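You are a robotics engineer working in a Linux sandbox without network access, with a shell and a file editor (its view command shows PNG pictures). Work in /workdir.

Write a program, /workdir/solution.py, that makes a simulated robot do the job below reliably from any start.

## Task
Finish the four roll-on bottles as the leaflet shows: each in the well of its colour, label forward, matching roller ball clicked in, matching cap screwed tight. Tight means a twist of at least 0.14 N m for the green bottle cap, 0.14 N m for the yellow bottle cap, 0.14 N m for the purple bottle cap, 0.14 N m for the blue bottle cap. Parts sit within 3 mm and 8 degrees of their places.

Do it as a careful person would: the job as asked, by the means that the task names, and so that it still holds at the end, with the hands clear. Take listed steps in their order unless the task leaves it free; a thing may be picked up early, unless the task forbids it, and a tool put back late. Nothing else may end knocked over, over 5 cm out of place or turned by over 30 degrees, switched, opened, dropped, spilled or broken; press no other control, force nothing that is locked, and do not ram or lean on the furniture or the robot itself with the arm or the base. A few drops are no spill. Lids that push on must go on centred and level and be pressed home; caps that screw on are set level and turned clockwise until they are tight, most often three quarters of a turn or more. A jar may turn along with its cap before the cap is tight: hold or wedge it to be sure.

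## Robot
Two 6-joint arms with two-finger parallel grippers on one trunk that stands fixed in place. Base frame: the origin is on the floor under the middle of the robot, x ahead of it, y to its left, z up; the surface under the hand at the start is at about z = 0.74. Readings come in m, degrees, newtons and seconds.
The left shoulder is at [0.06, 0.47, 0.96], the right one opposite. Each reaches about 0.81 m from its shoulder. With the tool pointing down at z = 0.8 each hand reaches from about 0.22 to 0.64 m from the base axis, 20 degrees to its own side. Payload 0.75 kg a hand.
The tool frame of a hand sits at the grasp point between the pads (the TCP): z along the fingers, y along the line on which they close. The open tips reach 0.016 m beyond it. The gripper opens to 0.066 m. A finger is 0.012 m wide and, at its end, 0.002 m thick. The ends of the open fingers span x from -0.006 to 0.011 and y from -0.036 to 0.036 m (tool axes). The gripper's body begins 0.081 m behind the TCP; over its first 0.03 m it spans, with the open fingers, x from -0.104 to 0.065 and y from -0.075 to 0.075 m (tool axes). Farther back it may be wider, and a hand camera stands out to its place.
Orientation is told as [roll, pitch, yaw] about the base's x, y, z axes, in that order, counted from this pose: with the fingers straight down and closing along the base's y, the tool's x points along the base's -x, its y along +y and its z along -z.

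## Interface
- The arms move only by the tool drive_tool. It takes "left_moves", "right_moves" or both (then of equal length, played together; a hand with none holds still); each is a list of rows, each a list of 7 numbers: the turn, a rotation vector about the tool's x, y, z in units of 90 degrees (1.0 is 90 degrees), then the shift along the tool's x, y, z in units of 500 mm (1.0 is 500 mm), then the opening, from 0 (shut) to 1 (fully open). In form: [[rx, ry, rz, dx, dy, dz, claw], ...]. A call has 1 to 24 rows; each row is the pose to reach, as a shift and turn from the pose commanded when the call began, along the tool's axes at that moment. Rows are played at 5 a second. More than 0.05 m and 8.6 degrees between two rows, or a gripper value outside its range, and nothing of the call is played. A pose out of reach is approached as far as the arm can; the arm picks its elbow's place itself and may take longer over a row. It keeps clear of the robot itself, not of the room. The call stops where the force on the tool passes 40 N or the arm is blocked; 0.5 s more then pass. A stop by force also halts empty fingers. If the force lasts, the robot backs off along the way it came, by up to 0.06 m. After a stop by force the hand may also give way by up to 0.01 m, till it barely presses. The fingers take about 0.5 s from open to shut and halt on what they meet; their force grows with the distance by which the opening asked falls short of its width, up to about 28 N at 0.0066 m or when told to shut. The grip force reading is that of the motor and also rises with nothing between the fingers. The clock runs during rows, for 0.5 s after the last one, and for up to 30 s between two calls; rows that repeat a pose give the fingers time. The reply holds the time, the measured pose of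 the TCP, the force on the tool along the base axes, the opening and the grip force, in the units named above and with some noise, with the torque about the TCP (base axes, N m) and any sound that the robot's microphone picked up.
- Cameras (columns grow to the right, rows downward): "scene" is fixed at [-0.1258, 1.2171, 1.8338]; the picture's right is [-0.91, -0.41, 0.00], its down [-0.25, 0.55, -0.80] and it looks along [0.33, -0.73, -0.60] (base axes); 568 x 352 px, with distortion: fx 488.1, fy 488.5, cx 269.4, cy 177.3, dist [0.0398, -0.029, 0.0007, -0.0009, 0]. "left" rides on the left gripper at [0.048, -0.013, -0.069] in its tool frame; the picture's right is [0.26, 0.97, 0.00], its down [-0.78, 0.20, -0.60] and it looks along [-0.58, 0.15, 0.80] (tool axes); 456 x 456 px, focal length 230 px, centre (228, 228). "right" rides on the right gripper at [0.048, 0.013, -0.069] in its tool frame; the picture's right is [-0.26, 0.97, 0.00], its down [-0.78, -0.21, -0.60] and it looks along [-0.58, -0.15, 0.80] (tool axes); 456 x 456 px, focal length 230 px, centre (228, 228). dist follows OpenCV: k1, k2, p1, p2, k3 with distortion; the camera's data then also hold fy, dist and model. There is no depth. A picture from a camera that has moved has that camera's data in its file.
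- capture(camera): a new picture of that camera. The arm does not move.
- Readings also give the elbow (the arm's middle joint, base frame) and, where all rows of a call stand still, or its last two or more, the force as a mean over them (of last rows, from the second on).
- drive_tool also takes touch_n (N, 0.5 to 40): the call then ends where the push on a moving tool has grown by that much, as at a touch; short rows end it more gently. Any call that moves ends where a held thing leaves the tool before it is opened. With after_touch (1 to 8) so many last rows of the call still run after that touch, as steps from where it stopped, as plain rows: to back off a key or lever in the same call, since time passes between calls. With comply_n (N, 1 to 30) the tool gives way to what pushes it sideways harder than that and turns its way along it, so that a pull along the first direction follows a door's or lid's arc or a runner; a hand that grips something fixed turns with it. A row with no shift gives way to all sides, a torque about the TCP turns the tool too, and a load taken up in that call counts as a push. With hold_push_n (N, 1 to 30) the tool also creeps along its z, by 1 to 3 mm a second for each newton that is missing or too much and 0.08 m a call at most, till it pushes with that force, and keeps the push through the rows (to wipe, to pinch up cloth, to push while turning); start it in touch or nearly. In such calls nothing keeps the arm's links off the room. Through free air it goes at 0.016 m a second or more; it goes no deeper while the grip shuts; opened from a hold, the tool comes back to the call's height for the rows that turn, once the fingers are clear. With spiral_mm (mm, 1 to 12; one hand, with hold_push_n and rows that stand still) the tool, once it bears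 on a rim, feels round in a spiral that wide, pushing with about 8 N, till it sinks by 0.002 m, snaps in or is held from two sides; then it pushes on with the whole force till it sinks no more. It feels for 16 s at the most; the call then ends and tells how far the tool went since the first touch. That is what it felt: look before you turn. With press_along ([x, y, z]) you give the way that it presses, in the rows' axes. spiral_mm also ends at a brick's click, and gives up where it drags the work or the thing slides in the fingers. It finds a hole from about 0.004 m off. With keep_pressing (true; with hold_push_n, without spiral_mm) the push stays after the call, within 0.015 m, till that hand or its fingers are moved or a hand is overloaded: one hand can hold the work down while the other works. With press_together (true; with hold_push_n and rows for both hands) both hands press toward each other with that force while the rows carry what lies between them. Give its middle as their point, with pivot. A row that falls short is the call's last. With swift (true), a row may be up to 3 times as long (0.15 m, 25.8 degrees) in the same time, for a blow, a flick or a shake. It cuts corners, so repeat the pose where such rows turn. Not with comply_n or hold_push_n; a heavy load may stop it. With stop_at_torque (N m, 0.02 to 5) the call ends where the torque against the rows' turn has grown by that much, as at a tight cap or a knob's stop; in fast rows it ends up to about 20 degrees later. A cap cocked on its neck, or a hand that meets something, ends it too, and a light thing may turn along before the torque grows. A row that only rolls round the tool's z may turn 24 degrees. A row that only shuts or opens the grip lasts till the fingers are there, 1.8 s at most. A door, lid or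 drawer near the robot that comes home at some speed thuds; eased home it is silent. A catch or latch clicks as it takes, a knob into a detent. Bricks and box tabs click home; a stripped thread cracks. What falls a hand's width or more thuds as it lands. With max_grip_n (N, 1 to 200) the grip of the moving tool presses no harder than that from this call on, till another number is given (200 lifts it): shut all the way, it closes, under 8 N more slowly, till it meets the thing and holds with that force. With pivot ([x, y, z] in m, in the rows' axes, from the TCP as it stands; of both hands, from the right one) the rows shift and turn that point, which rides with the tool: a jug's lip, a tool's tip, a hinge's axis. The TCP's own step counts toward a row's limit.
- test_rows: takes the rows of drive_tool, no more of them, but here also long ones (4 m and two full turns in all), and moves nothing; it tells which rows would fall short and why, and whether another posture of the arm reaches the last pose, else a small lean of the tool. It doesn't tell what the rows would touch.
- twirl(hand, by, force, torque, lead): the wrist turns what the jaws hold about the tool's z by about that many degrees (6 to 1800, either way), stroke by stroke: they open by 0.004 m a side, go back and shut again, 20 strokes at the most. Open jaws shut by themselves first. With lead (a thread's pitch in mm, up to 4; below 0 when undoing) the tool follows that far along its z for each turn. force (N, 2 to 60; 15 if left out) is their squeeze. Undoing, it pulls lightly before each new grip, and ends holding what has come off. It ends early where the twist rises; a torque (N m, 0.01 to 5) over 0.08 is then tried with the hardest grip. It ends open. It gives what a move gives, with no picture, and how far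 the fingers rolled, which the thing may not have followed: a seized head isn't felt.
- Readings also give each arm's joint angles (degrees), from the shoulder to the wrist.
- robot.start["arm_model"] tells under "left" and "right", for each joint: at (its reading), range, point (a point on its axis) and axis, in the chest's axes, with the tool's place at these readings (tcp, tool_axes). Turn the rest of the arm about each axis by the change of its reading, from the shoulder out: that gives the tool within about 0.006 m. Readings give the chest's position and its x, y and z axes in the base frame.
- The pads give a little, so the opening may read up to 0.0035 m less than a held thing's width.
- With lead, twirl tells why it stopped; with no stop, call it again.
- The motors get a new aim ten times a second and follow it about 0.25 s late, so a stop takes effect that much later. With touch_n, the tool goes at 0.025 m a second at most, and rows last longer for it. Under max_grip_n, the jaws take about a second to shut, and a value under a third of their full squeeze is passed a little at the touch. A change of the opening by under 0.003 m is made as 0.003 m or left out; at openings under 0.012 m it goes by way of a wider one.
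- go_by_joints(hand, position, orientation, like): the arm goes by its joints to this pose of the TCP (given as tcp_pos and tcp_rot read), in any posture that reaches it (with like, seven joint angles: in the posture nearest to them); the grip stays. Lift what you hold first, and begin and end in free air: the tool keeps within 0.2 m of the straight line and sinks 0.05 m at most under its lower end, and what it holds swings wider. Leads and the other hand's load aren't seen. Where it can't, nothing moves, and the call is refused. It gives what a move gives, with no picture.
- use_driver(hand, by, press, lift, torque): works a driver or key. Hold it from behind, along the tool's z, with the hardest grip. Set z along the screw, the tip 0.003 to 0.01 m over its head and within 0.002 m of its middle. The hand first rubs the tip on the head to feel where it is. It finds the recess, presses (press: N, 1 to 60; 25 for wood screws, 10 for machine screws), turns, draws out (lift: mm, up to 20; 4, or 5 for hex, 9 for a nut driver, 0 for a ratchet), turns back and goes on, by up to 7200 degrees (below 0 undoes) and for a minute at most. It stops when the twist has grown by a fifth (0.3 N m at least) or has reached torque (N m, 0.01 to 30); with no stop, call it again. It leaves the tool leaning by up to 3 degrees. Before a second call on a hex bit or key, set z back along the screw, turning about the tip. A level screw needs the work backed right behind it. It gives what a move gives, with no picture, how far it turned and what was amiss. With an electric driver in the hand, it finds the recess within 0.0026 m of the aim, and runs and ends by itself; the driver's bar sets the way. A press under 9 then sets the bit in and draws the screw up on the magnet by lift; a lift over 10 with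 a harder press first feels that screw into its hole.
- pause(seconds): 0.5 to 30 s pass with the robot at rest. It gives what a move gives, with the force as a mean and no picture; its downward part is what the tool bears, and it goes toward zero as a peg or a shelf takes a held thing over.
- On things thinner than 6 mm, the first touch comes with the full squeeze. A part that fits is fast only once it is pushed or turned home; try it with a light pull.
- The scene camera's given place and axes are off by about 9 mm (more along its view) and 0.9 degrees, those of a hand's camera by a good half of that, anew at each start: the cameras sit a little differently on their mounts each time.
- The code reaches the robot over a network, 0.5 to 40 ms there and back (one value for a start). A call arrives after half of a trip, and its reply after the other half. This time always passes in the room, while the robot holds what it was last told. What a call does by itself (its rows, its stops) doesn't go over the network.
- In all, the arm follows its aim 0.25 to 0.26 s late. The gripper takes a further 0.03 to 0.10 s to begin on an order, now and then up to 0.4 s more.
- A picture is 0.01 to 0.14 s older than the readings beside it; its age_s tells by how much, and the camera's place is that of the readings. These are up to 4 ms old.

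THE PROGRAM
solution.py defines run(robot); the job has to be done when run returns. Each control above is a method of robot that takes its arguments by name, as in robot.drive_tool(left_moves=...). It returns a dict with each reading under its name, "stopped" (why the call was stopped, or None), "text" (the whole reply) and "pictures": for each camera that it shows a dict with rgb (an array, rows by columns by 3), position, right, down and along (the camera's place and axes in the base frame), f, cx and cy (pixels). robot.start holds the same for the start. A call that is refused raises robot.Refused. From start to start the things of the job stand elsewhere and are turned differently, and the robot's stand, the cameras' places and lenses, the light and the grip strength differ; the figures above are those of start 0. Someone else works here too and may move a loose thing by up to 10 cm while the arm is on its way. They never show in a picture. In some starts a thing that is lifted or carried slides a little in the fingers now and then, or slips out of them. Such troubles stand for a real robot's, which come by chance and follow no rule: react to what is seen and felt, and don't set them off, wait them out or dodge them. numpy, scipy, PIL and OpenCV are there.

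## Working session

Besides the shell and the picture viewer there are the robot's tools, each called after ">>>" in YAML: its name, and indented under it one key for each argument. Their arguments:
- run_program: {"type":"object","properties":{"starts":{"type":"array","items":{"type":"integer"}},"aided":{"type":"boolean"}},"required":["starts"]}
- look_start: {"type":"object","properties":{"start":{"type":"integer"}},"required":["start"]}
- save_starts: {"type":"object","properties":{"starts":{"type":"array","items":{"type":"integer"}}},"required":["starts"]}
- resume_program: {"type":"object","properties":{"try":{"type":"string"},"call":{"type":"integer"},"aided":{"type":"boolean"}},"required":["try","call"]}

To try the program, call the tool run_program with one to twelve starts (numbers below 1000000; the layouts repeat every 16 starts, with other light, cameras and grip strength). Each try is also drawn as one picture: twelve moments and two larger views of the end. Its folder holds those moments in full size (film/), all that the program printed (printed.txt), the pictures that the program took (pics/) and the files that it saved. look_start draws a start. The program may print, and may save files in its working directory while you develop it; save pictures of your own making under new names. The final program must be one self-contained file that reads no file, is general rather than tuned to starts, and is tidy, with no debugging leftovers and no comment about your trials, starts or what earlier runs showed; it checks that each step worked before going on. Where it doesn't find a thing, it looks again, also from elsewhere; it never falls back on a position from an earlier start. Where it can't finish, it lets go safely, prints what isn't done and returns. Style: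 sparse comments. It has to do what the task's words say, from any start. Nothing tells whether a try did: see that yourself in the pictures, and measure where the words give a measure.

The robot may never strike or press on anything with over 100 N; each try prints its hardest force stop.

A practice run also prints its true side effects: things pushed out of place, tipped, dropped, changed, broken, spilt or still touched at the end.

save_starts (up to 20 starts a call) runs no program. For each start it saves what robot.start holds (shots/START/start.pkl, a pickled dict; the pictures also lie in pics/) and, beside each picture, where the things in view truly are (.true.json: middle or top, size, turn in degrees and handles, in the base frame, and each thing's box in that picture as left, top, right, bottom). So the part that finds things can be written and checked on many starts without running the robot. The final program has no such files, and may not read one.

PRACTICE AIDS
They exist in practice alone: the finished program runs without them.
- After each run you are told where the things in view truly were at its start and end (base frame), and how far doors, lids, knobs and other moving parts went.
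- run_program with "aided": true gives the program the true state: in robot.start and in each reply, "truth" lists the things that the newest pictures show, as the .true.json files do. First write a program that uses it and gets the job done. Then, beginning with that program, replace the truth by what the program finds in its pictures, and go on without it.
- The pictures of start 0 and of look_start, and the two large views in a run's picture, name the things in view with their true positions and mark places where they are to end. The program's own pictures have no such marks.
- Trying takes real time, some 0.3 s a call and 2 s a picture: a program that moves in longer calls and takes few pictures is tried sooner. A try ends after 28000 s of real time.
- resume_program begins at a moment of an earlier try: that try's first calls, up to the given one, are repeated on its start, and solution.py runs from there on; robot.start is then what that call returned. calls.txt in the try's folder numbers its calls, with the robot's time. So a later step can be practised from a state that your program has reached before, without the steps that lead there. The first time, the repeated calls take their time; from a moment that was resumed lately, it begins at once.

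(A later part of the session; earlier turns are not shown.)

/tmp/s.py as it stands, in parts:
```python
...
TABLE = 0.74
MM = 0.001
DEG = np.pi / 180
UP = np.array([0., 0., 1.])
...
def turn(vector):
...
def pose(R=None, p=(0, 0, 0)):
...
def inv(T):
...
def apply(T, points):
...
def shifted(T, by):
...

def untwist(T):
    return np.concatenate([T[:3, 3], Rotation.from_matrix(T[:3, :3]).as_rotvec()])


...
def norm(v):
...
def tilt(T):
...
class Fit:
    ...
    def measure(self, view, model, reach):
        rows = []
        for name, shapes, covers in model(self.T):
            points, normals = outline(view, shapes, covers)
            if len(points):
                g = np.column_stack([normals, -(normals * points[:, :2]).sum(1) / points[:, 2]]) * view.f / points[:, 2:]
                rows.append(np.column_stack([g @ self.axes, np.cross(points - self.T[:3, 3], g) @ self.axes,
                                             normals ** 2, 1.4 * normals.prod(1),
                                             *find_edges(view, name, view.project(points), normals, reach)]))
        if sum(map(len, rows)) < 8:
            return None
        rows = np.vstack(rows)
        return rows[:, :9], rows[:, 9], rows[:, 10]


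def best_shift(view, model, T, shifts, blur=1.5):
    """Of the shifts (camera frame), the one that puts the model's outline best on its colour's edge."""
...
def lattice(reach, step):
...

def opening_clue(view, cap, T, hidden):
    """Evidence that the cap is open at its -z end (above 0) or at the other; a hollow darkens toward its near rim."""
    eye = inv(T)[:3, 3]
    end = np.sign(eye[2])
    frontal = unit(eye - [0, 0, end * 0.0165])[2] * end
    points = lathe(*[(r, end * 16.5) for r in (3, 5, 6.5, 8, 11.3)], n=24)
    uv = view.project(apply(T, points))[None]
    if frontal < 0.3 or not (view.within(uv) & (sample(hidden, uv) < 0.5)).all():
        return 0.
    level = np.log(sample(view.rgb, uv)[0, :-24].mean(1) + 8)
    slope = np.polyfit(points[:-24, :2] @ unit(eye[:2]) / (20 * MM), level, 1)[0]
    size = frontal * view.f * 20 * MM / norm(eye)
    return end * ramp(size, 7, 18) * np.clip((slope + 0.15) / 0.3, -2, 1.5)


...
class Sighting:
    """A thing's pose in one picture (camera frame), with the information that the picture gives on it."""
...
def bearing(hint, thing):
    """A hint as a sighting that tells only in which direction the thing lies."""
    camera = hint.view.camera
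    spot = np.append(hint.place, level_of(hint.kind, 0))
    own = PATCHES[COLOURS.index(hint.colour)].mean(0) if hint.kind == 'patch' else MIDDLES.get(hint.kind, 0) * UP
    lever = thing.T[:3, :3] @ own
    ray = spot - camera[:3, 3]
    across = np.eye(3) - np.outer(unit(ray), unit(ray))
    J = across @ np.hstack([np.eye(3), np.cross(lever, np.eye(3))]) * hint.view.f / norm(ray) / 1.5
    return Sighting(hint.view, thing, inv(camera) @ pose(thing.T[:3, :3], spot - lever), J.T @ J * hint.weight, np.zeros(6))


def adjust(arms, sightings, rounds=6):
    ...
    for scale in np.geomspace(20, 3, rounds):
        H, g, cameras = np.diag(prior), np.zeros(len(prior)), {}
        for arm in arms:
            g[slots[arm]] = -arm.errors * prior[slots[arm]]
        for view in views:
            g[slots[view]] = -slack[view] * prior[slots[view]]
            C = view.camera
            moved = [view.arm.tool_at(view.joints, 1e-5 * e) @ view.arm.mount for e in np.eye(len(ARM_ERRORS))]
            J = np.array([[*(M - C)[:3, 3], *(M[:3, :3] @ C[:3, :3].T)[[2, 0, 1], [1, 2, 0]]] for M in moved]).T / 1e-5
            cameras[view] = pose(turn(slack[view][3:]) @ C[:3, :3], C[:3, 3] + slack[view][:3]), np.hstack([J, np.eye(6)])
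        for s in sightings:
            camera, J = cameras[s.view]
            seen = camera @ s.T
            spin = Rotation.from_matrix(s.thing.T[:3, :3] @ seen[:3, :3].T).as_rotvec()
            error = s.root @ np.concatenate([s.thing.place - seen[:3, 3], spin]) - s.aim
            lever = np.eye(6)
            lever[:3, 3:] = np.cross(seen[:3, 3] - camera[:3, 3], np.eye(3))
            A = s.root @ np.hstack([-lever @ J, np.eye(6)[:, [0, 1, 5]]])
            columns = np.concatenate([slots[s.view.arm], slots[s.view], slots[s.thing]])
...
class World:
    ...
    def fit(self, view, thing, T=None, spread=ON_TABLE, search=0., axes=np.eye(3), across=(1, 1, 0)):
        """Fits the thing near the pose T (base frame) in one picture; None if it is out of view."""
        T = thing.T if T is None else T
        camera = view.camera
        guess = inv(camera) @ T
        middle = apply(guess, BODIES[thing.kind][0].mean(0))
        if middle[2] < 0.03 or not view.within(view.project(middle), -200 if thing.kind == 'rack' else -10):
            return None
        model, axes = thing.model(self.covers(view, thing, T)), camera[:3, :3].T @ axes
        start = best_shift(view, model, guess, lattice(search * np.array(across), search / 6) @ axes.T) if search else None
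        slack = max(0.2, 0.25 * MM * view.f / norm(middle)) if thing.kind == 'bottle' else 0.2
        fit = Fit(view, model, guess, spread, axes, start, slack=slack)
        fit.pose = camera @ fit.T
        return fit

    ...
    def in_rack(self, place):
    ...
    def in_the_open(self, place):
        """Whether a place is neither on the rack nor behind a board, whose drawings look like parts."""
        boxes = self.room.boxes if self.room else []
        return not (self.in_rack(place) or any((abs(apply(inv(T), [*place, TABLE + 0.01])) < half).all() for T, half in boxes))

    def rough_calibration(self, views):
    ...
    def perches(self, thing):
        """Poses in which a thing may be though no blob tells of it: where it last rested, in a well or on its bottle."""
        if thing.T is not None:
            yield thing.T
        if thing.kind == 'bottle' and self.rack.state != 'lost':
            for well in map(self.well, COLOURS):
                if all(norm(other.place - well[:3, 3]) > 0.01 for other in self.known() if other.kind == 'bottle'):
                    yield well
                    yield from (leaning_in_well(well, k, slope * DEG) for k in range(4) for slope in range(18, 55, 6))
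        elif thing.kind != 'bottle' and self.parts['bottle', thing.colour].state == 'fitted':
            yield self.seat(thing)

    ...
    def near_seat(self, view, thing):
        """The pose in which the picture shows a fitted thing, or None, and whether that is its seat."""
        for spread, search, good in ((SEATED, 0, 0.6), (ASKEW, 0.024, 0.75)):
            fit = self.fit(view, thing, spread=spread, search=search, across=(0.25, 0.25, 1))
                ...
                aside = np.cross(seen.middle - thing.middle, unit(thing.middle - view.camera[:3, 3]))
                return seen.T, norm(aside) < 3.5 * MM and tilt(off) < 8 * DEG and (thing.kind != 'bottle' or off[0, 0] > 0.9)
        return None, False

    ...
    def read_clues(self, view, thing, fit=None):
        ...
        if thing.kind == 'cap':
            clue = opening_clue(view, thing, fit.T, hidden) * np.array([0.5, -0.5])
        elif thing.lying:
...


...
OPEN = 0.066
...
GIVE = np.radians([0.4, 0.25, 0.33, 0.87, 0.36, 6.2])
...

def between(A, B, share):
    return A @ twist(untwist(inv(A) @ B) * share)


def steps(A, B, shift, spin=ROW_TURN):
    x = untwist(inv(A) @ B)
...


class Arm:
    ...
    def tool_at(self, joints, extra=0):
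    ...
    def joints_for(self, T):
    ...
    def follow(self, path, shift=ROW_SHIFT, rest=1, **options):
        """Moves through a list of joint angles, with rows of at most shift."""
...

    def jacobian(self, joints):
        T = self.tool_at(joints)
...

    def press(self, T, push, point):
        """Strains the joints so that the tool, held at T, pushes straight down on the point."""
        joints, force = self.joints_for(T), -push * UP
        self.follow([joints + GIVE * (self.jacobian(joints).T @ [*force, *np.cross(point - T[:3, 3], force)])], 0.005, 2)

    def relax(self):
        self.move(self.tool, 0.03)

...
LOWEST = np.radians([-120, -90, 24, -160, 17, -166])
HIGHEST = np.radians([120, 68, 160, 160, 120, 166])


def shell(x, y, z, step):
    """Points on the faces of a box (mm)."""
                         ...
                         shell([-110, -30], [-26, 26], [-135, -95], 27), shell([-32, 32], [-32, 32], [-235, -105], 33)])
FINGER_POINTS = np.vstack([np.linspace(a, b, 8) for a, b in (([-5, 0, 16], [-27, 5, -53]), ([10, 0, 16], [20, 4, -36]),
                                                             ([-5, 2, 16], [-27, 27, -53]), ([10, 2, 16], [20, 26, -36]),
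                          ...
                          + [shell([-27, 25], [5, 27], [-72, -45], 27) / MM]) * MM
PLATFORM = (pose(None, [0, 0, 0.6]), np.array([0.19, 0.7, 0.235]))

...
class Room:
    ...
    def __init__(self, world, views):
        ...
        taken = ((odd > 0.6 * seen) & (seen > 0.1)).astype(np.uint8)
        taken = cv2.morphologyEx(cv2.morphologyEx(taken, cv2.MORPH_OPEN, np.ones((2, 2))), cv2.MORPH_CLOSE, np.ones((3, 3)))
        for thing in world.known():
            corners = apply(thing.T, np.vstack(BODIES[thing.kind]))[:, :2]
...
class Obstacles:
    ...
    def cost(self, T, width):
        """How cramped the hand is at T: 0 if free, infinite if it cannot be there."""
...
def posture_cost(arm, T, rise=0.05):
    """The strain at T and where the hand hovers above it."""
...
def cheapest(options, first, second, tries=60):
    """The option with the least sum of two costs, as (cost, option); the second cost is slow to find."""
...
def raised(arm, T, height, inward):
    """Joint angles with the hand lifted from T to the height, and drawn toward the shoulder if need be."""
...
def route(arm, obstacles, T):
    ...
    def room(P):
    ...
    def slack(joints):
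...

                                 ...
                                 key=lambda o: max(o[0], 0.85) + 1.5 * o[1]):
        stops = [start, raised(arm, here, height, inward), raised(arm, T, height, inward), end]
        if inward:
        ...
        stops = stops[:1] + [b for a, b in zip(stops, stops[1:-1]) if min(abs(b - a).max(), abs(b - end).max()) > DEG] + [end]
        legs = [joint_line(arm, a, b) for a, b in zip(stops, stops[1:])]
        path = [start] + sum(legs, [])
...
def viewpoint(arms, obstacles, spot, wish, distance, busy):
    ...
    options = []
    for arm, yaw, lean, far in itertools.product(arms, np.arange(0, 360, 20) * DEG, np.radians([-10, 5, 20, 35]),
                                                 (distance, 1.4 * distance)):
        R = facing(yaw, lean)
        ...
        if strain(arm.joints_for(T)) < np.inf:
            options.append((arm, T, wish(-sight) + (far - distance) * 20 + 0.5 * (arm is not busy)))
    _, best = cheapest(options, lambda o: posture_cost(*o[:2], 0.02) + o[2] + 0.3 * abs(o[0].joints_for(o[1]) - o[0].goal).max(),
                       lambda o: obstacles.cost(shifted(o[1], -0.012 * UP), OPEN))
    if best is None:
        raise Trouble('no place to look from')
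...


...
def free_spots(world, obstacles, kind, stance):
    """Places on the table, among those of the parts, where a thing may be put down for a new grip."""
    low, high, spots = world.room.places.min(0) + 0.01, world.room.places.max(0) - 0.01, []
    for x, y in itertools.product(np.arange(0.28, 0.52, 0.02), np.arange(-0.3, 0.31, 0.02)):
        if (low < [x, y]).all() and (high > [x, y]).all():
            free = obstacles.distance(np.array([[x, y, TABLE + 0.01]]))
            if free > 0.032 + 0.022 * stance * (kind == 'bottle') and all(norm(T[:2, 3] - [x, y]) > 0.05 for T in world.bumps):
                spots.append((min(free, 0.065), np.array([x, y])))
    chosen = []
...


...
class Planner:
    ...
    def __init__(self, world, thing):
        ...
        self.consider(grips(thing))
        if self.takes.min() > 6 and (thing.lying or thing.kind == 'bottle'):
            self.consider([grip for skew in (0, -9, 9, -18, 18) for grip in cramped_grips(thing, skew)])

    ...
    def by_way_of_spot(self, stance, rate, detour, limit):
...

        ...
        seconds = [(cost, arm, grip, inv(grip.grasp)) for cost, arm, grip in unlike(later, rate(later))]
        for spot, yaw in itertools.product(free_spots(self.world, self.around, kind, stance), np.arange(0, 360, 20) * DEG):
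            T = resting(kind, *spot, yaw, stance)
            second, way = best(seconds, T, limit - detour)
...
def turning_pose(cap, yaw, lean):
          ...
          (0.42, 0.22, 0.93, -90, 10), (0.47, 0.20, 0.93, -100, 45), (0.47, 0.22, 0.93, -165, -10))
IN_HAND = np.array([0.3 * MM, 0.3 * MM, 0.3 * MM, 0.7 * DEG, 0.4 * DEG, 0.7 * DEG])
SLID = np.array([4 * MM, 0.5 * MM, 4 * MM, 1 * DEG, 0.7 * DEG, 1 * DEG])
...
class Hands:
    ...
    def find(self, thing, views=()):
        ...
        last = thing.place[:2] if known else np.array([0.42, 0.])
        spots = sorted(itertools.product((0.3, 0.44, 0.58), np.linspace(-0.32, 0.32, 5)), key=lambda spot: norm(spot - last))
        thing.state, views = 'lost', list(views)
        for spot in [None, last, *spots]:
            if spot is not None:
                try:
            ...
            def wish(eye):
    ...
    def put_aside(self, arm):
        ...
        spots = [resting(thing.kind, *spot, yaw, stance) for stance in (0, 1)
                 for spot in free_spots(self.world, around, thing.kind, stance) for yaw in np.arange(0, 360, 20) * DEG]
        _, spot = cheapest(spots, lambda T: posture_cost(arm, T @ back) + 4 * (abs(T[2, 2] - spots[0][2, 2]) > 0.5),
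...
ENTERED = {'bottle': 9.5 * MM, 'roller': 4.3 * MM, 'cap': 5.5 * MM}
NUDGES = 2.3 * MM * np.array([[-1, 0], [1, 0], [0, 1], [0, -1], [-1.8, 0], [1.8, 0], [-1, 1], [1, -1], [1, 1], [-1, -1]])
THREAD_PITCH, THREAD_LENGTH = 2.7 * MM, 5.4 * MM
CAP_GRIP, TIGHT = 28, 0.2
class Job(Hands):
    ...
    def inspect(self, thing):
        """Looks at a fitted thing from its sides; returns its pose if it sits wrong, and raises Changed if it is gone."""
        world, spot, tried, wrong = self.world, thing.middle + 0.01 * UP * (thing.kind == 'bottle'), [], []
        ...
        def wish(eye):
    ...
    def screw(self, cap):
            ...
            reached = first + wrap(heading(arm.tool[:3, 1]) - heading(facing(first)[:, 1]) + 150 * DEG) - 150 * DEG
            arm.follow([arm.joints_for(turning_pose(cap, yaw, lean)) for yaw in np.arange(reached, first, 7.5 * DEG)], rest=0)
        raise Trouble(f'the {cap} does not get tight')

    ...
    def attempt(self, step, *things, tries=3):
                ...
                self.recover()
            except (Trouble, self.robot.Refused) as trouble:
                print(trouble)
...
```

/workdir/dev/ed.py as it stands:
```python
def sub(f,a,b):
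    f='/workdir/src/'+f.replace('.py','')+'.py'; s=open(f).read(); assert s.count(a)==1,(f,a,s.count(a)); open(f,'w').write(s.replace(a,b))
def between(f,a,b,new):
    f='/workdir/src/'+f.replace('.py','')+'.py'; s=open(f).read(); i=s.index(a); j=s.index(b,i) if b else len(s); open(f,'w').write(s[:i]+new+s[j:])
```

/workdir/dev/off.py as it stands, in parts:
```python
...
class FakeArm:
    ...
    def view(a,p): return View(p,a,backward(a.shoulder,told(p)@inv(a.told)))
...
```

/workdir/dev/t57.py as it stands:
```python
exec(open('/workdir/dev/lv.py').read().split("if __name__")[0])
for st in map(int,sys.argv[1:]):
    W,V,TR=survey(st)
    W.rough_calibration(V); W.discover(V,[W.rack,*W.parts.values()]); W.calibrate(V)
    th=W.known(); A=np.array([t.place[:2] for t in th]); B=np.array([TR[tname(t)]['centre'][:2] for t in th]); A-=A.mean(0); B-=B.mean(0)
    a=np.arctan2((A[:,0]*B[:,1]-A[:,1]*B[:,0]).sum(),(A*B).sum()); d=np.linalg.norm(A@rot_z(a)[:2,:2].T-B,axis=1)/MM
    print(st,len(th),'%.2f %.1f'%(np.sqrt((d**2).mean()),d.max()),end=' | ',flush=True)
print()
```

```bash
cd /workdir && python3 - <<'EOF'
exec(open('dev/ed.py').read())
sub('c_things','def opening_clue(view, cap, T, hidden):\n    """Evidence that the cap is open at its -z end (above 0) or at the other; a hollow darkens toward its near rim."""','def opening_clue(view, T, hidden):\n    """Evidence that a cap is open at its -z end (above 0) or at the other; a hollow darkens toward its near rim."""')
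sub('d_world','opening_clue(view, thing, fit.T, hidden)','opening_clue(view, fit.T, hidden)')
between('e_arm','def between(A, B, share):','def steps','')
sub('b_vis','''                g = np.column_stack([normals, -(normals * points[:, :2]).sum(1) / points[:, 2]]) * view.f / points[:, 2:]
''','''                depth = points[:, 2:]
                g = np.hstack([normals, -(normals * points[:, :2]).sum(1, keepdims=True) / depth]) * view.f / depth
''')
sub('d_world','''    return Sighting(hint.view, thing, inv(camera) @ pose(thing.T[:3, :3], spot - lever), J.T @ J * hint.weight, np.zeros(6))
''','''    T = inv(camera) @ pose(thing.T[:3, :3], spot - lever)
    return Sighting(hint.view, thing, T, J.T @ J * hint.weight, np.zeros(6))
''')
sub('a_geo','''def untwist(T):''','''def nudged(T, x):
    """T, shifted and turned along the axes that it is given in."""
    return pose(turn(x[3:6]) @ T[:3, :3], T[:3, 3] + x[:3])


def rates(T, moved, step):
    """The shifts and turns from T to each of the poses, as columns, for one unit of step."""
    return np.array([[*(M - T)[:3, 3], *(M[:3, :3] @ T[:3, :3].T)[[2, 0, 1], [1, 2, 0]]] for M in moved]).T / step


def untwist(T):''')
between('d_world','''            J = np.array([[*(M - C)''','        for s in sightings:','''            cameras[view] = nudged(C, slack[view]), np.hstack([rates(C, moved, 1e-5), np.eye(6)])
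''')
between('e_arm','    def jacobian(self, joints):','    def relax','''    def press(self, T, push, point):
        """Strains the joints so that the tool, held at T, pushes straight down on the point."""
        joints, force = self.joints_for(T), -push * UP
        J = rates(self.tool_at(joints), [self.tool_at(joints + 1e-6 * e) for e in np.eye(6)], 1e-6)
        self.follow([joints + GIVE * (J.T @ [*force, *np.cross(point - T[:3, 3], force)])], 0.005, 2)

''')
sub('d_world','''        start = best_shift(view, model, guess, lattice(search * np.array(across), search / 6) @ axes.T) if search else None
''','''        start = guess
        if search:
            start = best_shift(view, model, guess, lattice(search * np.array(across), search / 6) @ axes.T)
''')
sub('d_world','''        boxes = self.room.boxes if self.room else []
        return not (self.in_rack(place) or any((abs(apply(inv(T), [*place, TABLE + 0.01])) < half).all() for T, half in boxes))
''','''        point, boxes = [*place, TABLE + 0.01], self.room.boxes if self.room else []
        return not (self.in_rack(place) or any((abs(apply(inv(T), point)) < half).all() for T, half in boxes))
''')
sub('d_world','"""Poses in which a thing may be though no blob tells of it: where it last rested, in a well or on its bottle."""','"""Where a thing may be though no blob tells of it: where it last rested, in a well or on its bottle."""')
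sub('d_world','''                return seen.T, norm(aside) < 3.5 * MM and tilt(off) < 8 * DEG and (thing.kind != 'bottle' or off[0, 0] > 0.9)
''','''                forward_facing = thing.kind != 'bottle' or off[0, 0] > 0.9
                return seen.T, norm(aside) < 3.5 * MM and tilt(off) < 8 * DEG and forward_facing
''')
between('f_plan','FINGER_POINTS = ','PLATFORM = ','''FINGER_EDGES = (([-5, 0, 16], [-27, 5, -53]), ([10, 0, 16], [20, 4, -36]), ([-5, 2, 16], [-27, 27, -53]),
                ([10, 2, 16], [20, 26, -36]), ([3, 2, 16], [-3, 27, -45]))
FINGER_POINTS = np.vstack([np.linspace(a, b, 8) * MM for a, b in FINGER_EDGES]
                          + [shell([-27, 25], [5, 27], [-72, -45], 27)])
''')
sub('f_plan','''        taken = cv2.morphologyEx(cv2.morphologyEx(taken, cv2.MORPH_OPEN, np.ones((2, 2))), cv2.MORPH_CLOSE, np.ones((3, 3)))
''','''        taken = cv2.morphologyEx(taken, cv2.MORPH_OPEN, np.ones((2, 2)))
        taken = cv2.morphologyEx(taken, cv2.MORPH_CLOSE, np.ones((3, 3)))
''')
between('f_plan','        stops = [start, raised','        legs = [joint_line','''        stops = [raised(arm, here, height, inward), raised(arm, T, height, inward)]
        if inward:
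            stops = [raised(arm, here, min(height, 0.89), 0), *stops, raised(arm, T, min(height, 0.89), 0)]
        stops = [b for a, b in zip([start] + stops, stops) if min(abs(b - a).max(), abs(b - end).max()) > DEG]
        stops = [start, *stops, end]
''')
between('f_plan','''            options.append((arm, T, wish(-sight)''','    if best is None','''            way = 0.3 * abs(arm.joints_for(T) - arm.goal).max() + 0.5 * (arm is not busy)
            options.append((arm, T, wish(-sight) + (far - distance) * 20 + way))
    _, best = cheapest(options, lambda o: posture_cost(o[0], o[1], 0.02) + o[2],
                       lambda o: obstacles.cost(shifted(o[1], -0.012 * UP), OPEN))
''')
sub('g_grips','''            if free > 0.032 + 0.022 * stance * (kind == 'bottle') and all(norm(T[:2, 3] - [x, y]) > 0.05 for T in world.bumps):
''','''            if free > needed and all(norm(T[:2, 3] - [x, y]) > 0.05 for T in world.bumps):
''')
sub('g_grips','''    low, high, spots = world.room.places.min(0) + 0.01, world.room.places.max(0) - 0.01, []
''','''    low, high, spots = world.room.places.min(0) + 0.01, world.room.places.max(0) - 0.01, []
    needed = 0.054 if kind == 'bottle' and stance else 0.032
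''')
sub('g_grips','''        for spot, yaw in itertools.product(free_spots(self.world, self.around, kind, stance), np.arange(0, 360, 20) * DEG):
''','''        for spot, yaw in itertools.product(free_spots(self.world, self.around, kind, stance), HEADINGS):
''')
sub('f_plan','''itertools.product(arms, np.arange(0, 360, 20) * DEG, np.radians([-10, 5, 20, 35]),
                                                 (distance, 1.4 * distance)):''','''itertools.product(arms, HEADINGS, np.radians([-10, 5, 20, 35]),
                                                 (distance, 1.4 * distance)):''')
sub('f_plan','HIGHEST = np.radians([120, 68, 160, 160, 120, 166])\n','HIGHEST = np.radians([120, 68, 160, 160, 120, 166])\nHEADINGS = np.arange(0, 360, 20) * DEG\n')
sub('h_hands','for yaw in np.arange(0, 360, 20) * DEG]','for yaw in HEADINGS]')
sub('h_hands','''        spots = sorted(itertools.product((0.3, 0.44, 0.58), np.linspace(-0.32, 0.32, 5)), key=lambda spot: norm(spot - last))
        thing.state, views = 'lost', list(views)
        for spot in [None, last, *spots]:
''','''        thing.state, views = 'lost', list(views)
        for spot in [None, last, *sorted(SEARCH, key=lambda spot: norm(spot - last))]:
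''')
sub('h_hands','IN_HAND = ','SEARCH = list(itertools.product((0.3, 0.44, 0.58), np.linspace(-0.32, 0.32, 5)))\nIN_HAND = ')
sub('i_job','''NUDGES = 2.3 * MM * np.array([[-1, 0], [1, 0], [0, 1], [0, -1], [-1.8, 0], [1.8, 0], [-1, 1], [1, -1], [1, 1], [-1, -1]])''','''NUDGES = 2.3 * MM * np.array([[-1, 0], [1, 0], [0, 1], [0, -1], [-1.8, 0], [1.8, 0],
                              [-1, 1], [1, -1], [1, 1], [-1, -1]])''')
sub('i_job','"""Looks at a fitted thing from its sides; returns its pose if it sits wrong, and raises Changed if it is gone."""','"""Looks at a fitted thing from its sides; returns its pose if it sits wrong, raises Changed if it is gone."""')
sub('i_job','''            arm.follow([arm.joints_for(turning_pose(cap, yaw, lean)) for yaw in np.arange(reached, first, 7.5 * DEG)], rest=0)
''','''            back = np.arange(reached, first, 7.5 * DEG)
            arm.follow([arm.joints_for(turning_pose(cap, yaw, lean)) for yaw in back], rest=0)
''')
sub('g_grips','if self.takes.min() > 6 and','if self.takes.min(initial=np.inf) > 6 and')
sub('i_job','except (Trouble, self.robot.Refused) as trouble:','except (Trouble, self.robot.Refused, ValueError, cv2.error) as trouble:')
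EOF
cat src/[a-y]_*.py > /tmp/s.py; awk 'length>120{print FILENAME": "FNR": "length}' src/*.py; grep -n "jacobian" src/*.py dev/z_dev.py; export OMP_NUM_THREADS=1; python3 dev/t57.py 0 1 & python3 dev/t46.py 0 3 1; wait
```

```text
0 13 0.56 1.1 | 1 13 0.56 1.4 | 
bad 0 of 3 moves 4.7 worst [3.1 3.5 3.8 3.8] 14s each
```

```bash
cd /workdir && cat src/[a-y]_*.py > solution.py && python3 -c "import solution" && rm -rf dev/src_027 && cp -r src dev/src_027 && wc -l solution.py
```

```text
2052 solution.py
```

>>> run_program:
  starts: [1012,1013,1014,1015,1016,1017,1018,1019]

```text
start 1012: the program ran to its end; ended at 1070 s after 638 calls; force stops 0; side effects: none; picture: runs/027_start1012/film.png
truly, at the start (base frame, m): bottle rack middle [0.441, 0.044, 0.756], turned -89.0 degrees; green roll-on bottle middle [0.543, 0.237, 0.777], turned -94.0 degrees; yellow roll-on bottle middle [0.524, 0.148, 0.777], turned 178.0 degrees; purple roll-on bottle middle [0.426, 0.211, 0.777], turned -79.0 degrees; blue roll-on bottle middle [0.442, 0.306, 0.777], turned -58.0 degrees; green roller ball insert middle [0.358, 0.253, 0.748], turned 155.0 degrees; green bottle cap middle [0.503, -0.119, 0.752], turned 161.0 degrees; yellow roller ball insert middle [0.492, -0.164, 0.749], turned 96.0 degrees; yellow bottle cap middle [0.309, 0.197, 0.752], turned -56.0 degrees; purple roller ball insert middle [0.446, -0.188, 0.749], turned -93.0 degrees; purple bottle cap middle [0.342, -0.155, 0.752], turned -100.0 degrees; blue roller ball insert middle [0.349, 0.044, 0.748], turned -103.0 degrees; blue bottle cap middle [0.582, -0.133, 0.752], turned -180.0 degrees; warmer chimney middle [0.34, -0.32, 0.767], turned -90.0 degrees; brass collar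 middle [0.435, -0.285, 0.747], turned -90.0 degrees; melting cup middle [0.54, -0.315, 0.762], turned -90.0 degrees
truly, at the end (base frame, m): bottle rack middle [0.441, 0.044, 0.756], turned -89.0 degrees; green roll-on bottle middle [0.445, 0.127, 0.787], turned -87.0 degrees; yellow roll-on bottle middle [0.446, 0.072, 0.787], turned -87.0 degrees; purple roll-on bottle middle [0.447, 0.017, 0.787], turned -89.0 degrees; blue roll-on bottle middle [0.448, -0.038, 0.787], turned -90.0 degrees; green bottle cap middle [0.445, 0.127, 0.825], turned -159.0 degrees; yellow bottle cap middle [0.446, 0.072, 0.825], turned 171.0 degrees; purple bottle cap middle [0.447, 0.017, 0.825], turned 179.0 degrees; blue roller ball insert middle [0.448, -0.038, 0.828], turned -165.0 degrees; blue bottle cap middle [0.448, -0.038, 0.825], turned 165.0 degrees; tea light middle [0.33, -0.41, 0.748], turned -90.0 degrees; warmer chimney middle [0.34, -0.32, 0.767], turned -90.0 degrees; warmer base middle [0.45, -0.39, 0.747], turned -90.0 degrees; brass collar middle [0.435, -0.285, 0.747], turned -90.0 degrees; melting cup middle [0.54, -0.315, 0.762], turned -90.0 degrees; melting cup lid middle [0.565, -0.41, 0.755], turned -90.0 degrees
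All four bottles are finished.

start 1013: the program ran to its end; ended at 1096 s after 687 calls; force stops 0; side effects: none; picture: runs/027_start1013/film.png
truly, at the start (base frame, m): bottle rack middle [0.495, 0.09, 0.756], turned -88.0 degrees; green roll-on bottle middle [0.459, 0.316, 0.777], turned 93.0 degrees; yellow roll-on bottle middle [0.58, -0.056, 0.777], turned 129.0 degrees; purple roll-on bottle middle [0.595, 0.289, 0.777], turned -162.0 degrees; blue roll-on bottle middle [0.379, 0.209, 0.777], turned 48.0 degrees; green roller ball insert middle [0.324, 0.207, 0.748], turned 127.0 degrees; green bottle cap middle [0.41, -0.061, 0.752], turned -71.0 degrees; yellow roller ball insert middle [0.536, 0.268, 0.749], turned 158.0 degrees; yellow bottle cap middle [0.33, 0.141, 0.752], turned 10.0 degrees; purple roller ball insert middle [0.402, 0.308, 0.749], turned -22.0 degrees; purple bottle cap middle [0.572, 0.062, 0.752], turned -162.0 degrees; blue roller ball insert middle [0.498, 0.378, 0.748], turned -148.0 degrees; blue bottle cap middle [0.375, 0.029, 0.752], turned -176.0 degrees; warmer chimney middle [0.39, -0.27, 0.767], turned -90.0 degrees; brass collar middle [0.485, -0.235, 0.747], turned -90.0 degrees; roller holder middle [0.625, 0.11, 0.746], turned -90.0 degrees
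truly, at the end (base frame, m): bottle rack middle [0.495, 0.09, 0.756], turned -88.0 degrees; green roll-on bottle middle [0.497, 0.173, 0.787], turned -86.0 degrees; yellow roll-on bottle middle [0.499, 0.118, 0.787], turned -86.0 degrees; purple roll-on bottle middle [0.502, 0.063, 0.787], turned -87.0 degrees; blue roll-on bottle middle [0.504, 0.008, 0.787], turned -87.0 degrees; green bottle cap middle [0.497, 0.173, 0.825], turned 74.0 degrees; yellow bottle cap middle [0.499, 0.118, 0.825], turned -179.0 degrees; purple bottle cap middle [0.502, 0.063, 0.826], turned 150.0 degrees; blue bottle cap middle [0.504, 0.008, 0.825], turned -165.0 degrees; tea light middle [0.38, -0.36, 0.748], turned -90.0 degrees; warmer chimney middle [0.39, -0.27, 0.767], turned -90.0 degrees; warmer base middle [0.5, -0.34, 0.747], turned -90.0 degrees
All four bottles are finished.

start 1014: the program ran to its end; ended at 1147 s after 658 calls; force stops 0; side effects: none; picture: runs/027_start1014/film.png
truly, at the start (base frame, m): bottle rack middle [0.455, 0.042, 0.756], turned 0.0 degrees; green roll-on bottle middle [0.528, 0.167, 0.777], turned -11.0 degrees; yellow roll-on bottle middle [0.534, 0.221, 0.777], turned 144.0 degrees; purple roll-on bottle middle [0.407, 0.148, 0.777], turned 34.0 degrees; blue roll-on bottle middle [0.392, 0.201, 0.777], turned 84.0 degrees; green roller ball insert middle [0.507, -0.127, 0.748], turned 51.0 degrees; green bottle cap middle [0.347, -0.159, 0.752], turned -136.0 degrees; yellow roller ball insert middle [0.546, -0.075, 0.749], turned 19.0 degrees; yellow bottle cap middle [0.461, -0.048, 0.752], turned -131.0 degrees; purple bottle cap middle [0.41, -0.273, 0.752], turned 148.0 degrees; blue roller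 ball insert middle [0.358, -0.255, 0.748], turned -76.0 degrees; blue bottle cap middle [0.51, -0.242, 0.752], turned 172.0 degrees; warmer chimney middle [0.39, -0.37, 0.767], turned -90.0 degrees; brass collar middle [0.485, -0.335, 0.747], turned -90.0 degrees; melting cup middle [0.59, -0.365, 0.762], turned -90.0 degrees; warmer base middle [0.5, -0.44, 0.747], turned -90.0 degrees
truly, at the end (base frame, m): bottle rack middle [0.455, 0.043, 0.756], turned 1.0 degrees; green roll-on bottle middle [0.372, 0.048, 0.787], turned -1.0 degrees; yellow roll-on bottle middle [0.427, 0.048, 0.787], turned 1.0 degrees; purple roll-on bottle middle [0.482, 0.049, 0.787], turned 2.0 degrees; blue roll-on bottle middle [0.537, 0.05, 0.787], turned 0.0 degrees; green bottle cap middle [0.372, 0.048, 0.825], turned 179.0 degrees; yellow bottle cap middle [0.427, 0.048, 0.826], turned -110.0 degrees; purple bottle cap middle [0.482, 0.049, 0.825], turned -77.0 degrees; blue bottle cap middle [0.537, 0.05, 0.825], turned -100.0 degrees; warmer chimney middle [0.39, -0.37, 0.767], turned -90.0 degrees; tea light middle [0.38, -0.46, 0.748], turned -90.0 degrees; warmer base middle [0.5, -0.44, 0.747], turned -90.0 degrees; brass collar middle [0.485, -0.335, 0.747], turned -90.0 degrees; melting cup middle [0.59, -0.365, 0.762], turned -90.0 degrees; melting cup lid middle [0.615, -0.46, 0.755], turned -90.0 degrees
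All four bottles are finished.

start 1015: the program ran to its end; ended at 1337 s after 850 calls; force stops 0; side effects: none; picture: runs/027_start1015/film.png
truly, at the start (base frame, m): bottle rack middle [0.454, -0.04, 0.756], turned -90.0 degrees; green roll-on bottle middle [0.575, 0.08, 0.777], turned -107.0 degrees; yellow roll-on bottle middle [0.344, -0.012, 0.777], turned -13.0 degrees; purple roll-on bottle middle [0.501, 0.141, 0.777], turned -31.0 degrees; blue roll-on bottle middle [0.559, 0.176, 0.777], turned 24.0 degrees; green roller ball insert middle [0.526, 0.018, 0.749], turned -38.0 degrees; green bottle cap middle [0.569, -0.248, 0.752], turned 154.0 degrees; yellow roller ball insert middle [0.518, 0.095, 0.749], turned 179.0 degrees; yellow bottle cap middle [0.333, -0.304, 0.752], turned -26.0 degrees; purple roller ball insert middle [0.319, -0.204, 0.749], turned -76.0 degrees; purple bottle cap middle [0.463, -0.272, 0.752], turned 77.0 degrees; blue roller ball insert middle [0.403, -0.234, 0.748], turned -152.0 degrees; blue bottle cap middle [0.524, -0.042, 0.752], turned 85.0 degrees; warmer chimney middle [0.34, -0.42, 0.767], turned -90.0 degrees; brass collar middle [0.435, -0.385, 0.747], turned -90.0 degrees; roller holder middle [0.575, -0.04, 0.746], turned -90.0 degrees
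truly, at the end (base frame, m): bottle rack middle [0.455, -0.04, 0.756], turned -90.0 degrees; green roll-on bottle middle [0.461, 0.042, 0.787], turned -90.0 degrees; yellow roll-on bottle middle [0.461, -0.012, 0.787], turned -91.0 degrees; purple roll-on bottle middle [0.461, -0.067, 0.787], turned -90.0 degrees; blue roll-on bottle middle [0.46, -0.123, 0.787], turned -91.0 degrees; green bottle cap middle [0.461, 0.042, 0.825], turned -158.0 degrees; yellow bottle cap middle [0.461, -0.012, 0.825], turned 179.0 degrees; purple bottle cap middle [0.461, -0.067, 0.825], turned 178.0 degrees; blue roller ball insert middle [0.46, -0.123, 0.828], turned -167.0 degrees; blue bottle cap middle [0.46, -0.123, 0.825], turned 98.0 degrees; warmer chimney middle [0.34, -0.42, 0.767], turned -90.0 degrees; tea light middle [0.33, -0.51, 0.748], turned -90.0 degrees; brass collar middle [0.435, -0.385, 0.747], turned -90.0 degrees; warmer base middle [0.45, -0.49, 0.747], turned -90.0 degrees; melting cup middle [0.54, -0.415, 0.762], turned -90.0 degrees; melting cup lid middle [0.565, -0.51, 0.755], turned -90.0 degrees
the blue roller does not go onto its seat
the blue cap has moved
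All four bottles are finished.

start 1016: the program ran to its end; ended at 1113 s after 682 calls; force stops 0; side effects: none; picture: runs/027_start1016/film.png
truly, at the start (base frame, m): bottle rack middle [0.517, -0.023, 0.756], turned -91.0 degrees; green roll-on bottle middle [0.585, 0.262, 0.777], turned 81.0 degrees; yellow roll-on bottle middle [0.448, 0.281, 0.777], turned -87.0 degrees; purple roll-on bottle middle [0.34, 0.198, 0.777], turned 39.0 degrees; blue roll-on bottle middle [0.436, 0.049, 0.777], turned -111.0 degrees; green roller ball insert middle [0.359, 0.072, 0.748], turned 125.0 degrees; green bottle cap middle [0.594, -0.269, 0.752], turned -129.0 degrees; yellow roller ball insert middle [0.496, 0.184, 0.749], turned -87.0 degrees; yellow bottle cap middle [0.451, -0.233, 0.752], turned -177.0 degrees; purple roller ball insert middle [0.395, 0.26, 0.749], turned -15.0 degrees; purple bottle cap middle [0.519, -0.212, 0.752], turned 45.0 degrees; blue roller ball insert middle [0.52, 0.27, 0.748], turned 123.0 degrees; blue bottle cap middle [0.364, -0.046, 0.752], turned -10.0 degrees; warmer chimney middle [0.39, -0.37, 0.767], turned -90.0 degrees; brass collar middle [0.485, -0.335, 0.747], turned -90.0 degrees; roller holder middle [0.625, 0.01, 0.746], turned -90.0 degrees
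truly, at the end (base frame, m): bottle rack middle [0.517, -0.023, 0.756], turned -91.0 degrees; green roll-on bottle middle [0.524, 0.059, 0.787], turned -91.0 degrees; yellow roll-on bottle middle [0.524, 0.004, 0.787], turned -90.0 degrees; purple roll-on bottle middle [0.523, -0.051, 0.787], turned -90.0 degrees; blue roll-on bottle middle [0.522, -0.106, 0.787], turned -90.0 degrees; green bottle cap middle [0.524, 0.059, 0.825], turned -149.0 degrees; yellow bottle cap middle [0.524, 0.004, 0.825], turned -168.0 degrees; purple roller ball insert middle [0.523, -0.051, 0.828], turned 150.0 degrees; purple bottle cap middle [0.523, -0.051, 0.825], turned -90.0 degrees; blue roller ball insert middle [0.522, -0.106, 0.828], turned 165.0 degrees; blue bottle cap middle [0.522, -0.106, 0.825], turned 159.0 degrees; warmer chimney middle [0.39, -0.37, 0.767], turned -90.0 degrees; tea light middle [0.38, -0.46, 0.748], turned -90.0 degrees; warmer base middle [0.5, -0.44, 0.747], turned -90.0 degrees; brass collar middle [0.485, -0.335, 0.747], turned -90.0 degrees; melting cup middle [0.59, -0.365, 0.762], turned -90.0 degrees
All four bottles are finished.

start 1017: the program ran to its end; ended at 1081 s after 634 calls; force stops 0; side effects: none; picture: runs/027_start1017/film.png
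truly, at the start (base frame, m): bottle rack middle [0.411, 0.003, 0.756], turned 176.0 degrees; green roll-on bottle middle [0.403, 0.241, 0.777], turned -118.0 degrees; yellow roll-on bottle middle [0.289, 0.169, 0.777], turned -68.0 degrees; purple roll-on bottle middle [0.377, -0.093, 0.777], turned 152.0 degrees; blue roll-on bottle middle [0.566, 0.225, 0.777], turned -90.0 degrees; green roller ball insert middle [0.546, 0.135, 0.748], turned 161.0 degrees; green bottle cap middle [0.427, -0.236, 0.752], turned 47.0 degrees; yellow roller ball insert middle [0.498, -0.272, 0.749], turned -50.0 degrees; yellow bottle cap middle [0.31, -0.095, 0.752], turned -98.0 degrees; purple roller ball insert middle [0.422, 0.115, 0.749], turned -93.0 degrees; purple bottle cap middle [0.534, -0.208, 0.752], turned -44.0 degrees; blue roller ball insert middle [0.461, -0.086, 0.748], turned 100.0 degrees; blue bottle cap middle [0.55, -0.263, 0.752], turned -23.0 degrees; warmer chimney middle [0.34, -0.42, 0.767], turned -90.0 degrees; brass collar middle [0.435, -0.385, 0.747], turned -90.0 degrees; melting cup middle [0.54, -0.415, 0.762], turned -90.0 degrees
truly, at the end (base frame, m): bottle rack middle [0.411, 0.002, 0.756], turned 176.0 degrees; green roll-on bottle middle [0.493, -0.009, 0.787], turned 175.0 degrees; yellow roll-on bottle middle [0.438, -0.005, 0.787], turned 178.0 degrees; purple roll-on bottle middle [0.383, -0.001, 0.787], turned 174.0 degrees; blue roll-on bottle middle [0.328, 0.002, 0.787], turned 178.0 degrees; green bottle cap middle [0.493, -0.009, 0.825], turned -81.0 degrees; yellow bottle cap middle [0.438, -0.005, 0.825], turned -104.0 degrees; purple bottle cap middle [0.383, -0.001, 0.825], turned -91.0 degrees; blue bottle cap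 middle [0.328, 0.002, 0.825], turned -78.0 degrees; warmer chimney middle [0.34, -0.42, 0.767], turned -90.0 degrees; tea light middle [0.33, -0.51, 0.748], turned -90.0 degrees; brass collar middle [0.435, -0.385, 0.747], turned -90.0 degrees; warmer base middle [0.45, -0.49, 0.747], turned -90.0 degrees; melting cup middle [0.54, -0.415, 0.762], turned -90.0 degrees; melting cup lid middle [0.565, -0.51, 0.755], turned -90.0 degrees
All four bottles are finished.

start 1018: the program ran to its end; ended at 1067 s after 665 calls; force stops 0; side effects: none; picture: runs/027_start1018/film.png
truly, at the start (base frame, m): bottle rack middle [0.523, 0.107, 0.756], turned -97.0 degrees; green roll-on bottle middle [0.406, -0.031, 0.777], turned 6.0 degrees; yellow roll-on bottle middle [0.369, 0.041, 0.777], turned 40.0 degrees; purple roll-on bottle middle [0.634, 0.264, 0.777], turned 145.0 degrees; blue roll-on bottle middle [0.576, 0.316, 0.777], turned -66.0 degrees; green roller ball insert middle [0.371, 0.257, 0.748], turned 94.0 degrees; green bottle cap middle [0.384, -0.222, 0.752], turned -30.0 degrees; yellow roller ball insert middle [0.384, 0.176, 0.749], turned 76.0 degrees; yellow bottle cap middle [0.398, -0.097, 0.752], turned 140.0 degrees; purple roller ball insert middle [0.539, -0.196, 0.749], turned -149.0 degrees; purple bottle cap middle [0.482, -0.102, 0.752], turned -167.0 degrees; blue roller ball insert middle [0.321, -0.013, 0.748], turned -154.0 degrees; blue bottle cap middle [0.434, 0.165, 0.752], turned 79.0 degrees; warmer chimney middle [0.39, -0.32, 0.767], turned -90.0 degrees; roller holder middle [0.625, 0.06, 0.746], turned -90.0 degrees; brass collar middle [0.485, -0.285, 0.747], turned -90.0 degrees
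truly, at the end (base frame, m): bottle rack middle [0.523, 0.107, 0.756], turned -97.0 degrees; green roll-on bottle middle [0.539, 0.188, 0.787], turned -95.0 degrees; yellow roll-on bottle middle [0.532, 0.133, 0.787], turned -97.0 degrees; purple roll-on bottle middle [0.526, 0.079, 0.787], turned -97.0 degrees; blue roll-on bottle middle [0.52, 0.024, 0.787], turned -95.0 degrees; green bottle cap middle [0.539, 0.188, 0.825], turned 175.0 degrees; yellow bottle cap middle [0.532, 0.133, 0.826], turned -152.0 degrees; purple bottle cap middle [0.526, 0.079, 0.825], turned 180.0 degrees; blue bottle cap middle [0.52, 0.024, 0.825], turned 179.0 degrees; tea light middle [0.38, -0.41, 0.748], turned -90.0 degrees; warmer chimney middle [0.39, -0.32, 0.767], turned -90.0 degrees; warmer base middle [0.5, -0.39, 0.747], turned -90.0 degrees; brass collar middle [0.485, -0.285, 0.747], turned -90.0 degrees; melting cup middle [0.59, -0.315, 0.762], turned -90.0 degrees; melting cup lid middle [0.615, -0.41, 0.755], turned -90.0 degrees
All four bottles are finished.

start 1019: the program ran to its end; ended at 1140 s after 683 calls; force stops 0; side effects: none; picture: runs/027_start1019/film.png
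truly, at the start (base frame, m): bottle rack middle [0.504, 0.06, 0.756], turned -90.0 degrees; green roll-on bottle middle [0.493, 0.233, 0.777], turned 127.0 degrees; yellow roll-on bottle middle [0.34, 0.235, 0.777], turned 22.0 degrees; purple roll-on bottle middle [0.395, 0.091, 0.777], turned 95.0 degrees; blue roll-on bottle middle [0.568, 0.213, 0.777], turned -86.0 degrees; green roller ball insert middle [0.576, 0.04, 0.748], turned 27.0 degrees; green bottle cap middle [0.521, -0.197, 0.752], turned -165.0 degrees; yellow roller ball insert middle [0.331, 0.096, 0.749], turned 149.0 degrees; yellow bottle cap middle [0.374, -0.067, 0.752], turned 10.0 degrees; purple roller ball insert middle [0.577, -0.063, 0.749], turned -60.0 degrees; purple bottle cap middle [0.54, -0.119, 0.752], turned -134.0 degrees; blue roller ball insert middle [0.505, 0.3, 0.749], turned -69.0 degrees; blue bottle cap middle [0.348, 0.017, 0.752], turned -160.0 degrees; warmer chimney middle [0.39, -0.32, 0.767], turned -90.0 degrees; brass collar middle [0.485, -0.285, 0.747], turned -90.0 degrees
truly, at the end (base frame, m): bottle rack middle [0.504, 0.06, 0.756], turned -90.0 degrees; purple roll-on bottle middle [0.51, 0.032, 0.787], turned -90.0 degrees; blue roll-on bottle middle [0.51, -0.022, 0.787], turned -90.0 degrees; yellow bottle cap middle [0.51, 0.087, 0.825], turned -153.0 degrees; purple bottle cap middle [0.51, 0.032, 0.825], turned -135.0 degrees; blue roller ball insert middle [0.51, -0.022, 0.828], turned 155.0 degrees; blue bottle cap middle [0.51, -0.022, 0.825], turned 169.0 degrees; tea light middle [0.38, -0.41, 0.748], turned -90.0 degrees; warmer chimney middle [0.39, -0.32, 0.767], turned -90.0 degrees; warmer base middle [0.5, -0.39, 0.747],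 turned -90.0 degrees; brass collar middle [0.485, -0.285, 0.747], turned -90.0 degrees; melting cup middle [0.59, -0.315, 0.762], turned -90.0 degrees; melting cup lid middle [0.615, -0.41, 0.755], turned -90.0 degrees
the green roller has moved
All four bottles are finished.
```

```bash
cd /workdir; cat dev/pics.py; ls runs/027_start1019/pics | tail -4; ls runs/027_start1019/film; grep -n "capture" runs/027_start1015/calls.txt | awk '{print $1,$2,$3,$4,$5,$6}' | sed -n 60,100p | tr '\n' ';'; head -3 runs/027_start1015/calls.txt | cut -c1-300
```

```text
# pics.py run n1 n2 ...: montage of the pictures, upright
import sys,glob,cv2,numpy as np
run=sys.argv[1]; ims=[]
for n in sys.argv[2:]:
    f=glob.glob(f'/workdir/runs/{run}/pics/{int(n):03d}_*.png')[0]
    im=cv2.imread(f)
    im=cv2.resize(im[::-1,::-1] if 'scene' not in f else im,(380,380)); im=((im/255)**.8*255).astype('u1')
    cv2.putText(im,n,(5,20),0,.6,(0,255,255),2); ims.append(im)
while len(ims)%4: ims.append(ims[0]*0)
cv2.imwrite('/workdir/v/a.png',np.vstack([np.hstack(ims[i:i+4]) for i in range(0,len(ims),4)]))
685_right.json
685_right.png
736_right.json
736_right.png
00_0s.png
01_37s.png
02_101s.png
03_130s.png
04_188s.png
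05_270s.png
06_385s.png
07_536s.png
08_736s.png
09_862s.png
10_1008s.png
11_1140s.png
236:236 394.0 s capture  ;238:238 395.1 s capture  ;243:243 399.5 s capture  ;246:246 406.2 s capture  ;260:260 425.1 s capture  ;262:262 426.2 s capture  ;267:267 430.6 s capture  ;270:270 437.2 s capture  ;277:277 451.5 s capture  ;279:279 452.7 s capture  ;284:284 456.8 s capture  ;287:287 463.9 s capture  ;303:303 488.0 s capture  ;305:305 489.2 s capture  ;310:310 493.3 s capture  ;313:313 500.3 s capture  ;328:328 523.1 s capture  ;330:330 524.3 s capture  ;335:335 528.6 s capture  ;338:338 535.2 s capture  ;416:416 616.7 s capture  ;419:419 625.0 s capture  ;492:492 702.3 s capture  ;495:495 705.1 s capture  ;497:497 707.7 s capture  ;503:503 714.4 s capture  ;505:505 715.6 s capture  ;510:510 719.9 s capture  ;513:513 728.7 s capture  ;527:527 746.4 s capture  ;529:529 747.6 s capture  ;535:535 752.6 s capture  ;537:537 756.5 s capture  ;543:543 766.3 s capture  ;545:545 767.5 s capture  ;550:550 771.6 s capture  ;553:553 778.6 s capture  ;572:572 805.3 s capture  ;574:574 810.4 s capture  ;613:613 893.7 s capture  ;616:616 902.5 s capture  ;1 2.2 s go_by_joints
2 3.6 s go_by_joints
3 5.8 s drive_tool
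```

View /workdir/runs/027_start1019/film.png

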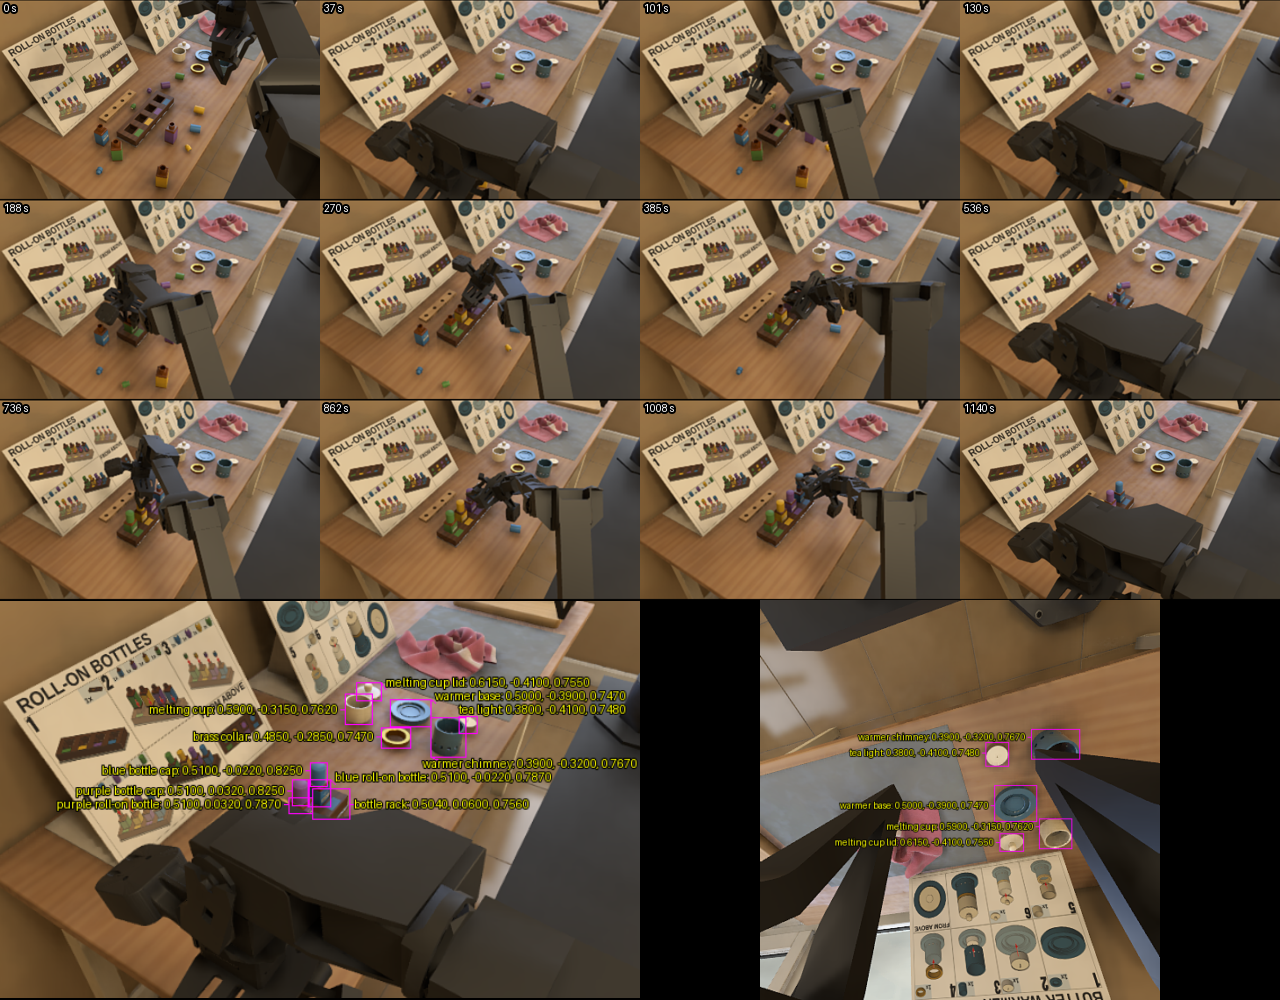

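```bash
cd /workdir && ls runs/027_start1019/pics/*.png | tail -22 | xargs -n1 basename | tr '\n' ' '; ls runs/027_start1015/pics/*.png | xargs -n1 basename | sed -n 76,92p | tr '\n' ' '; python3 dev/pics.py 027_start1019 $(ls runs/027_start1019/pics/*.png | xargs -n1 basename | cut -d_ -f1 | sort -n | tail -24 | awk 'NR%2==0' | tr '\n' ' ')
```

```text
495_left.png 497_left.png 538_left.png 541_right.png 543_right.png 548_right.png 552_right.png 560_left.png 562_left.png 567_left.png 570_left.png 591_right.png 594_left.png 645_left.png 647_left.png 650_left.png 652_left.png 657_left.png 660_left.png 681_right.png 685_right.png 736_right.png 343_right.png 348_right.png 352_right.png 367_right.png 369_right.png 375_right.png 378_right.png 459_right.png 462_right.png 537_right.png 540_right.png 542_right.png 548_right.png 550_right.png 555_right.png 559_right.png 573_right.png 
```

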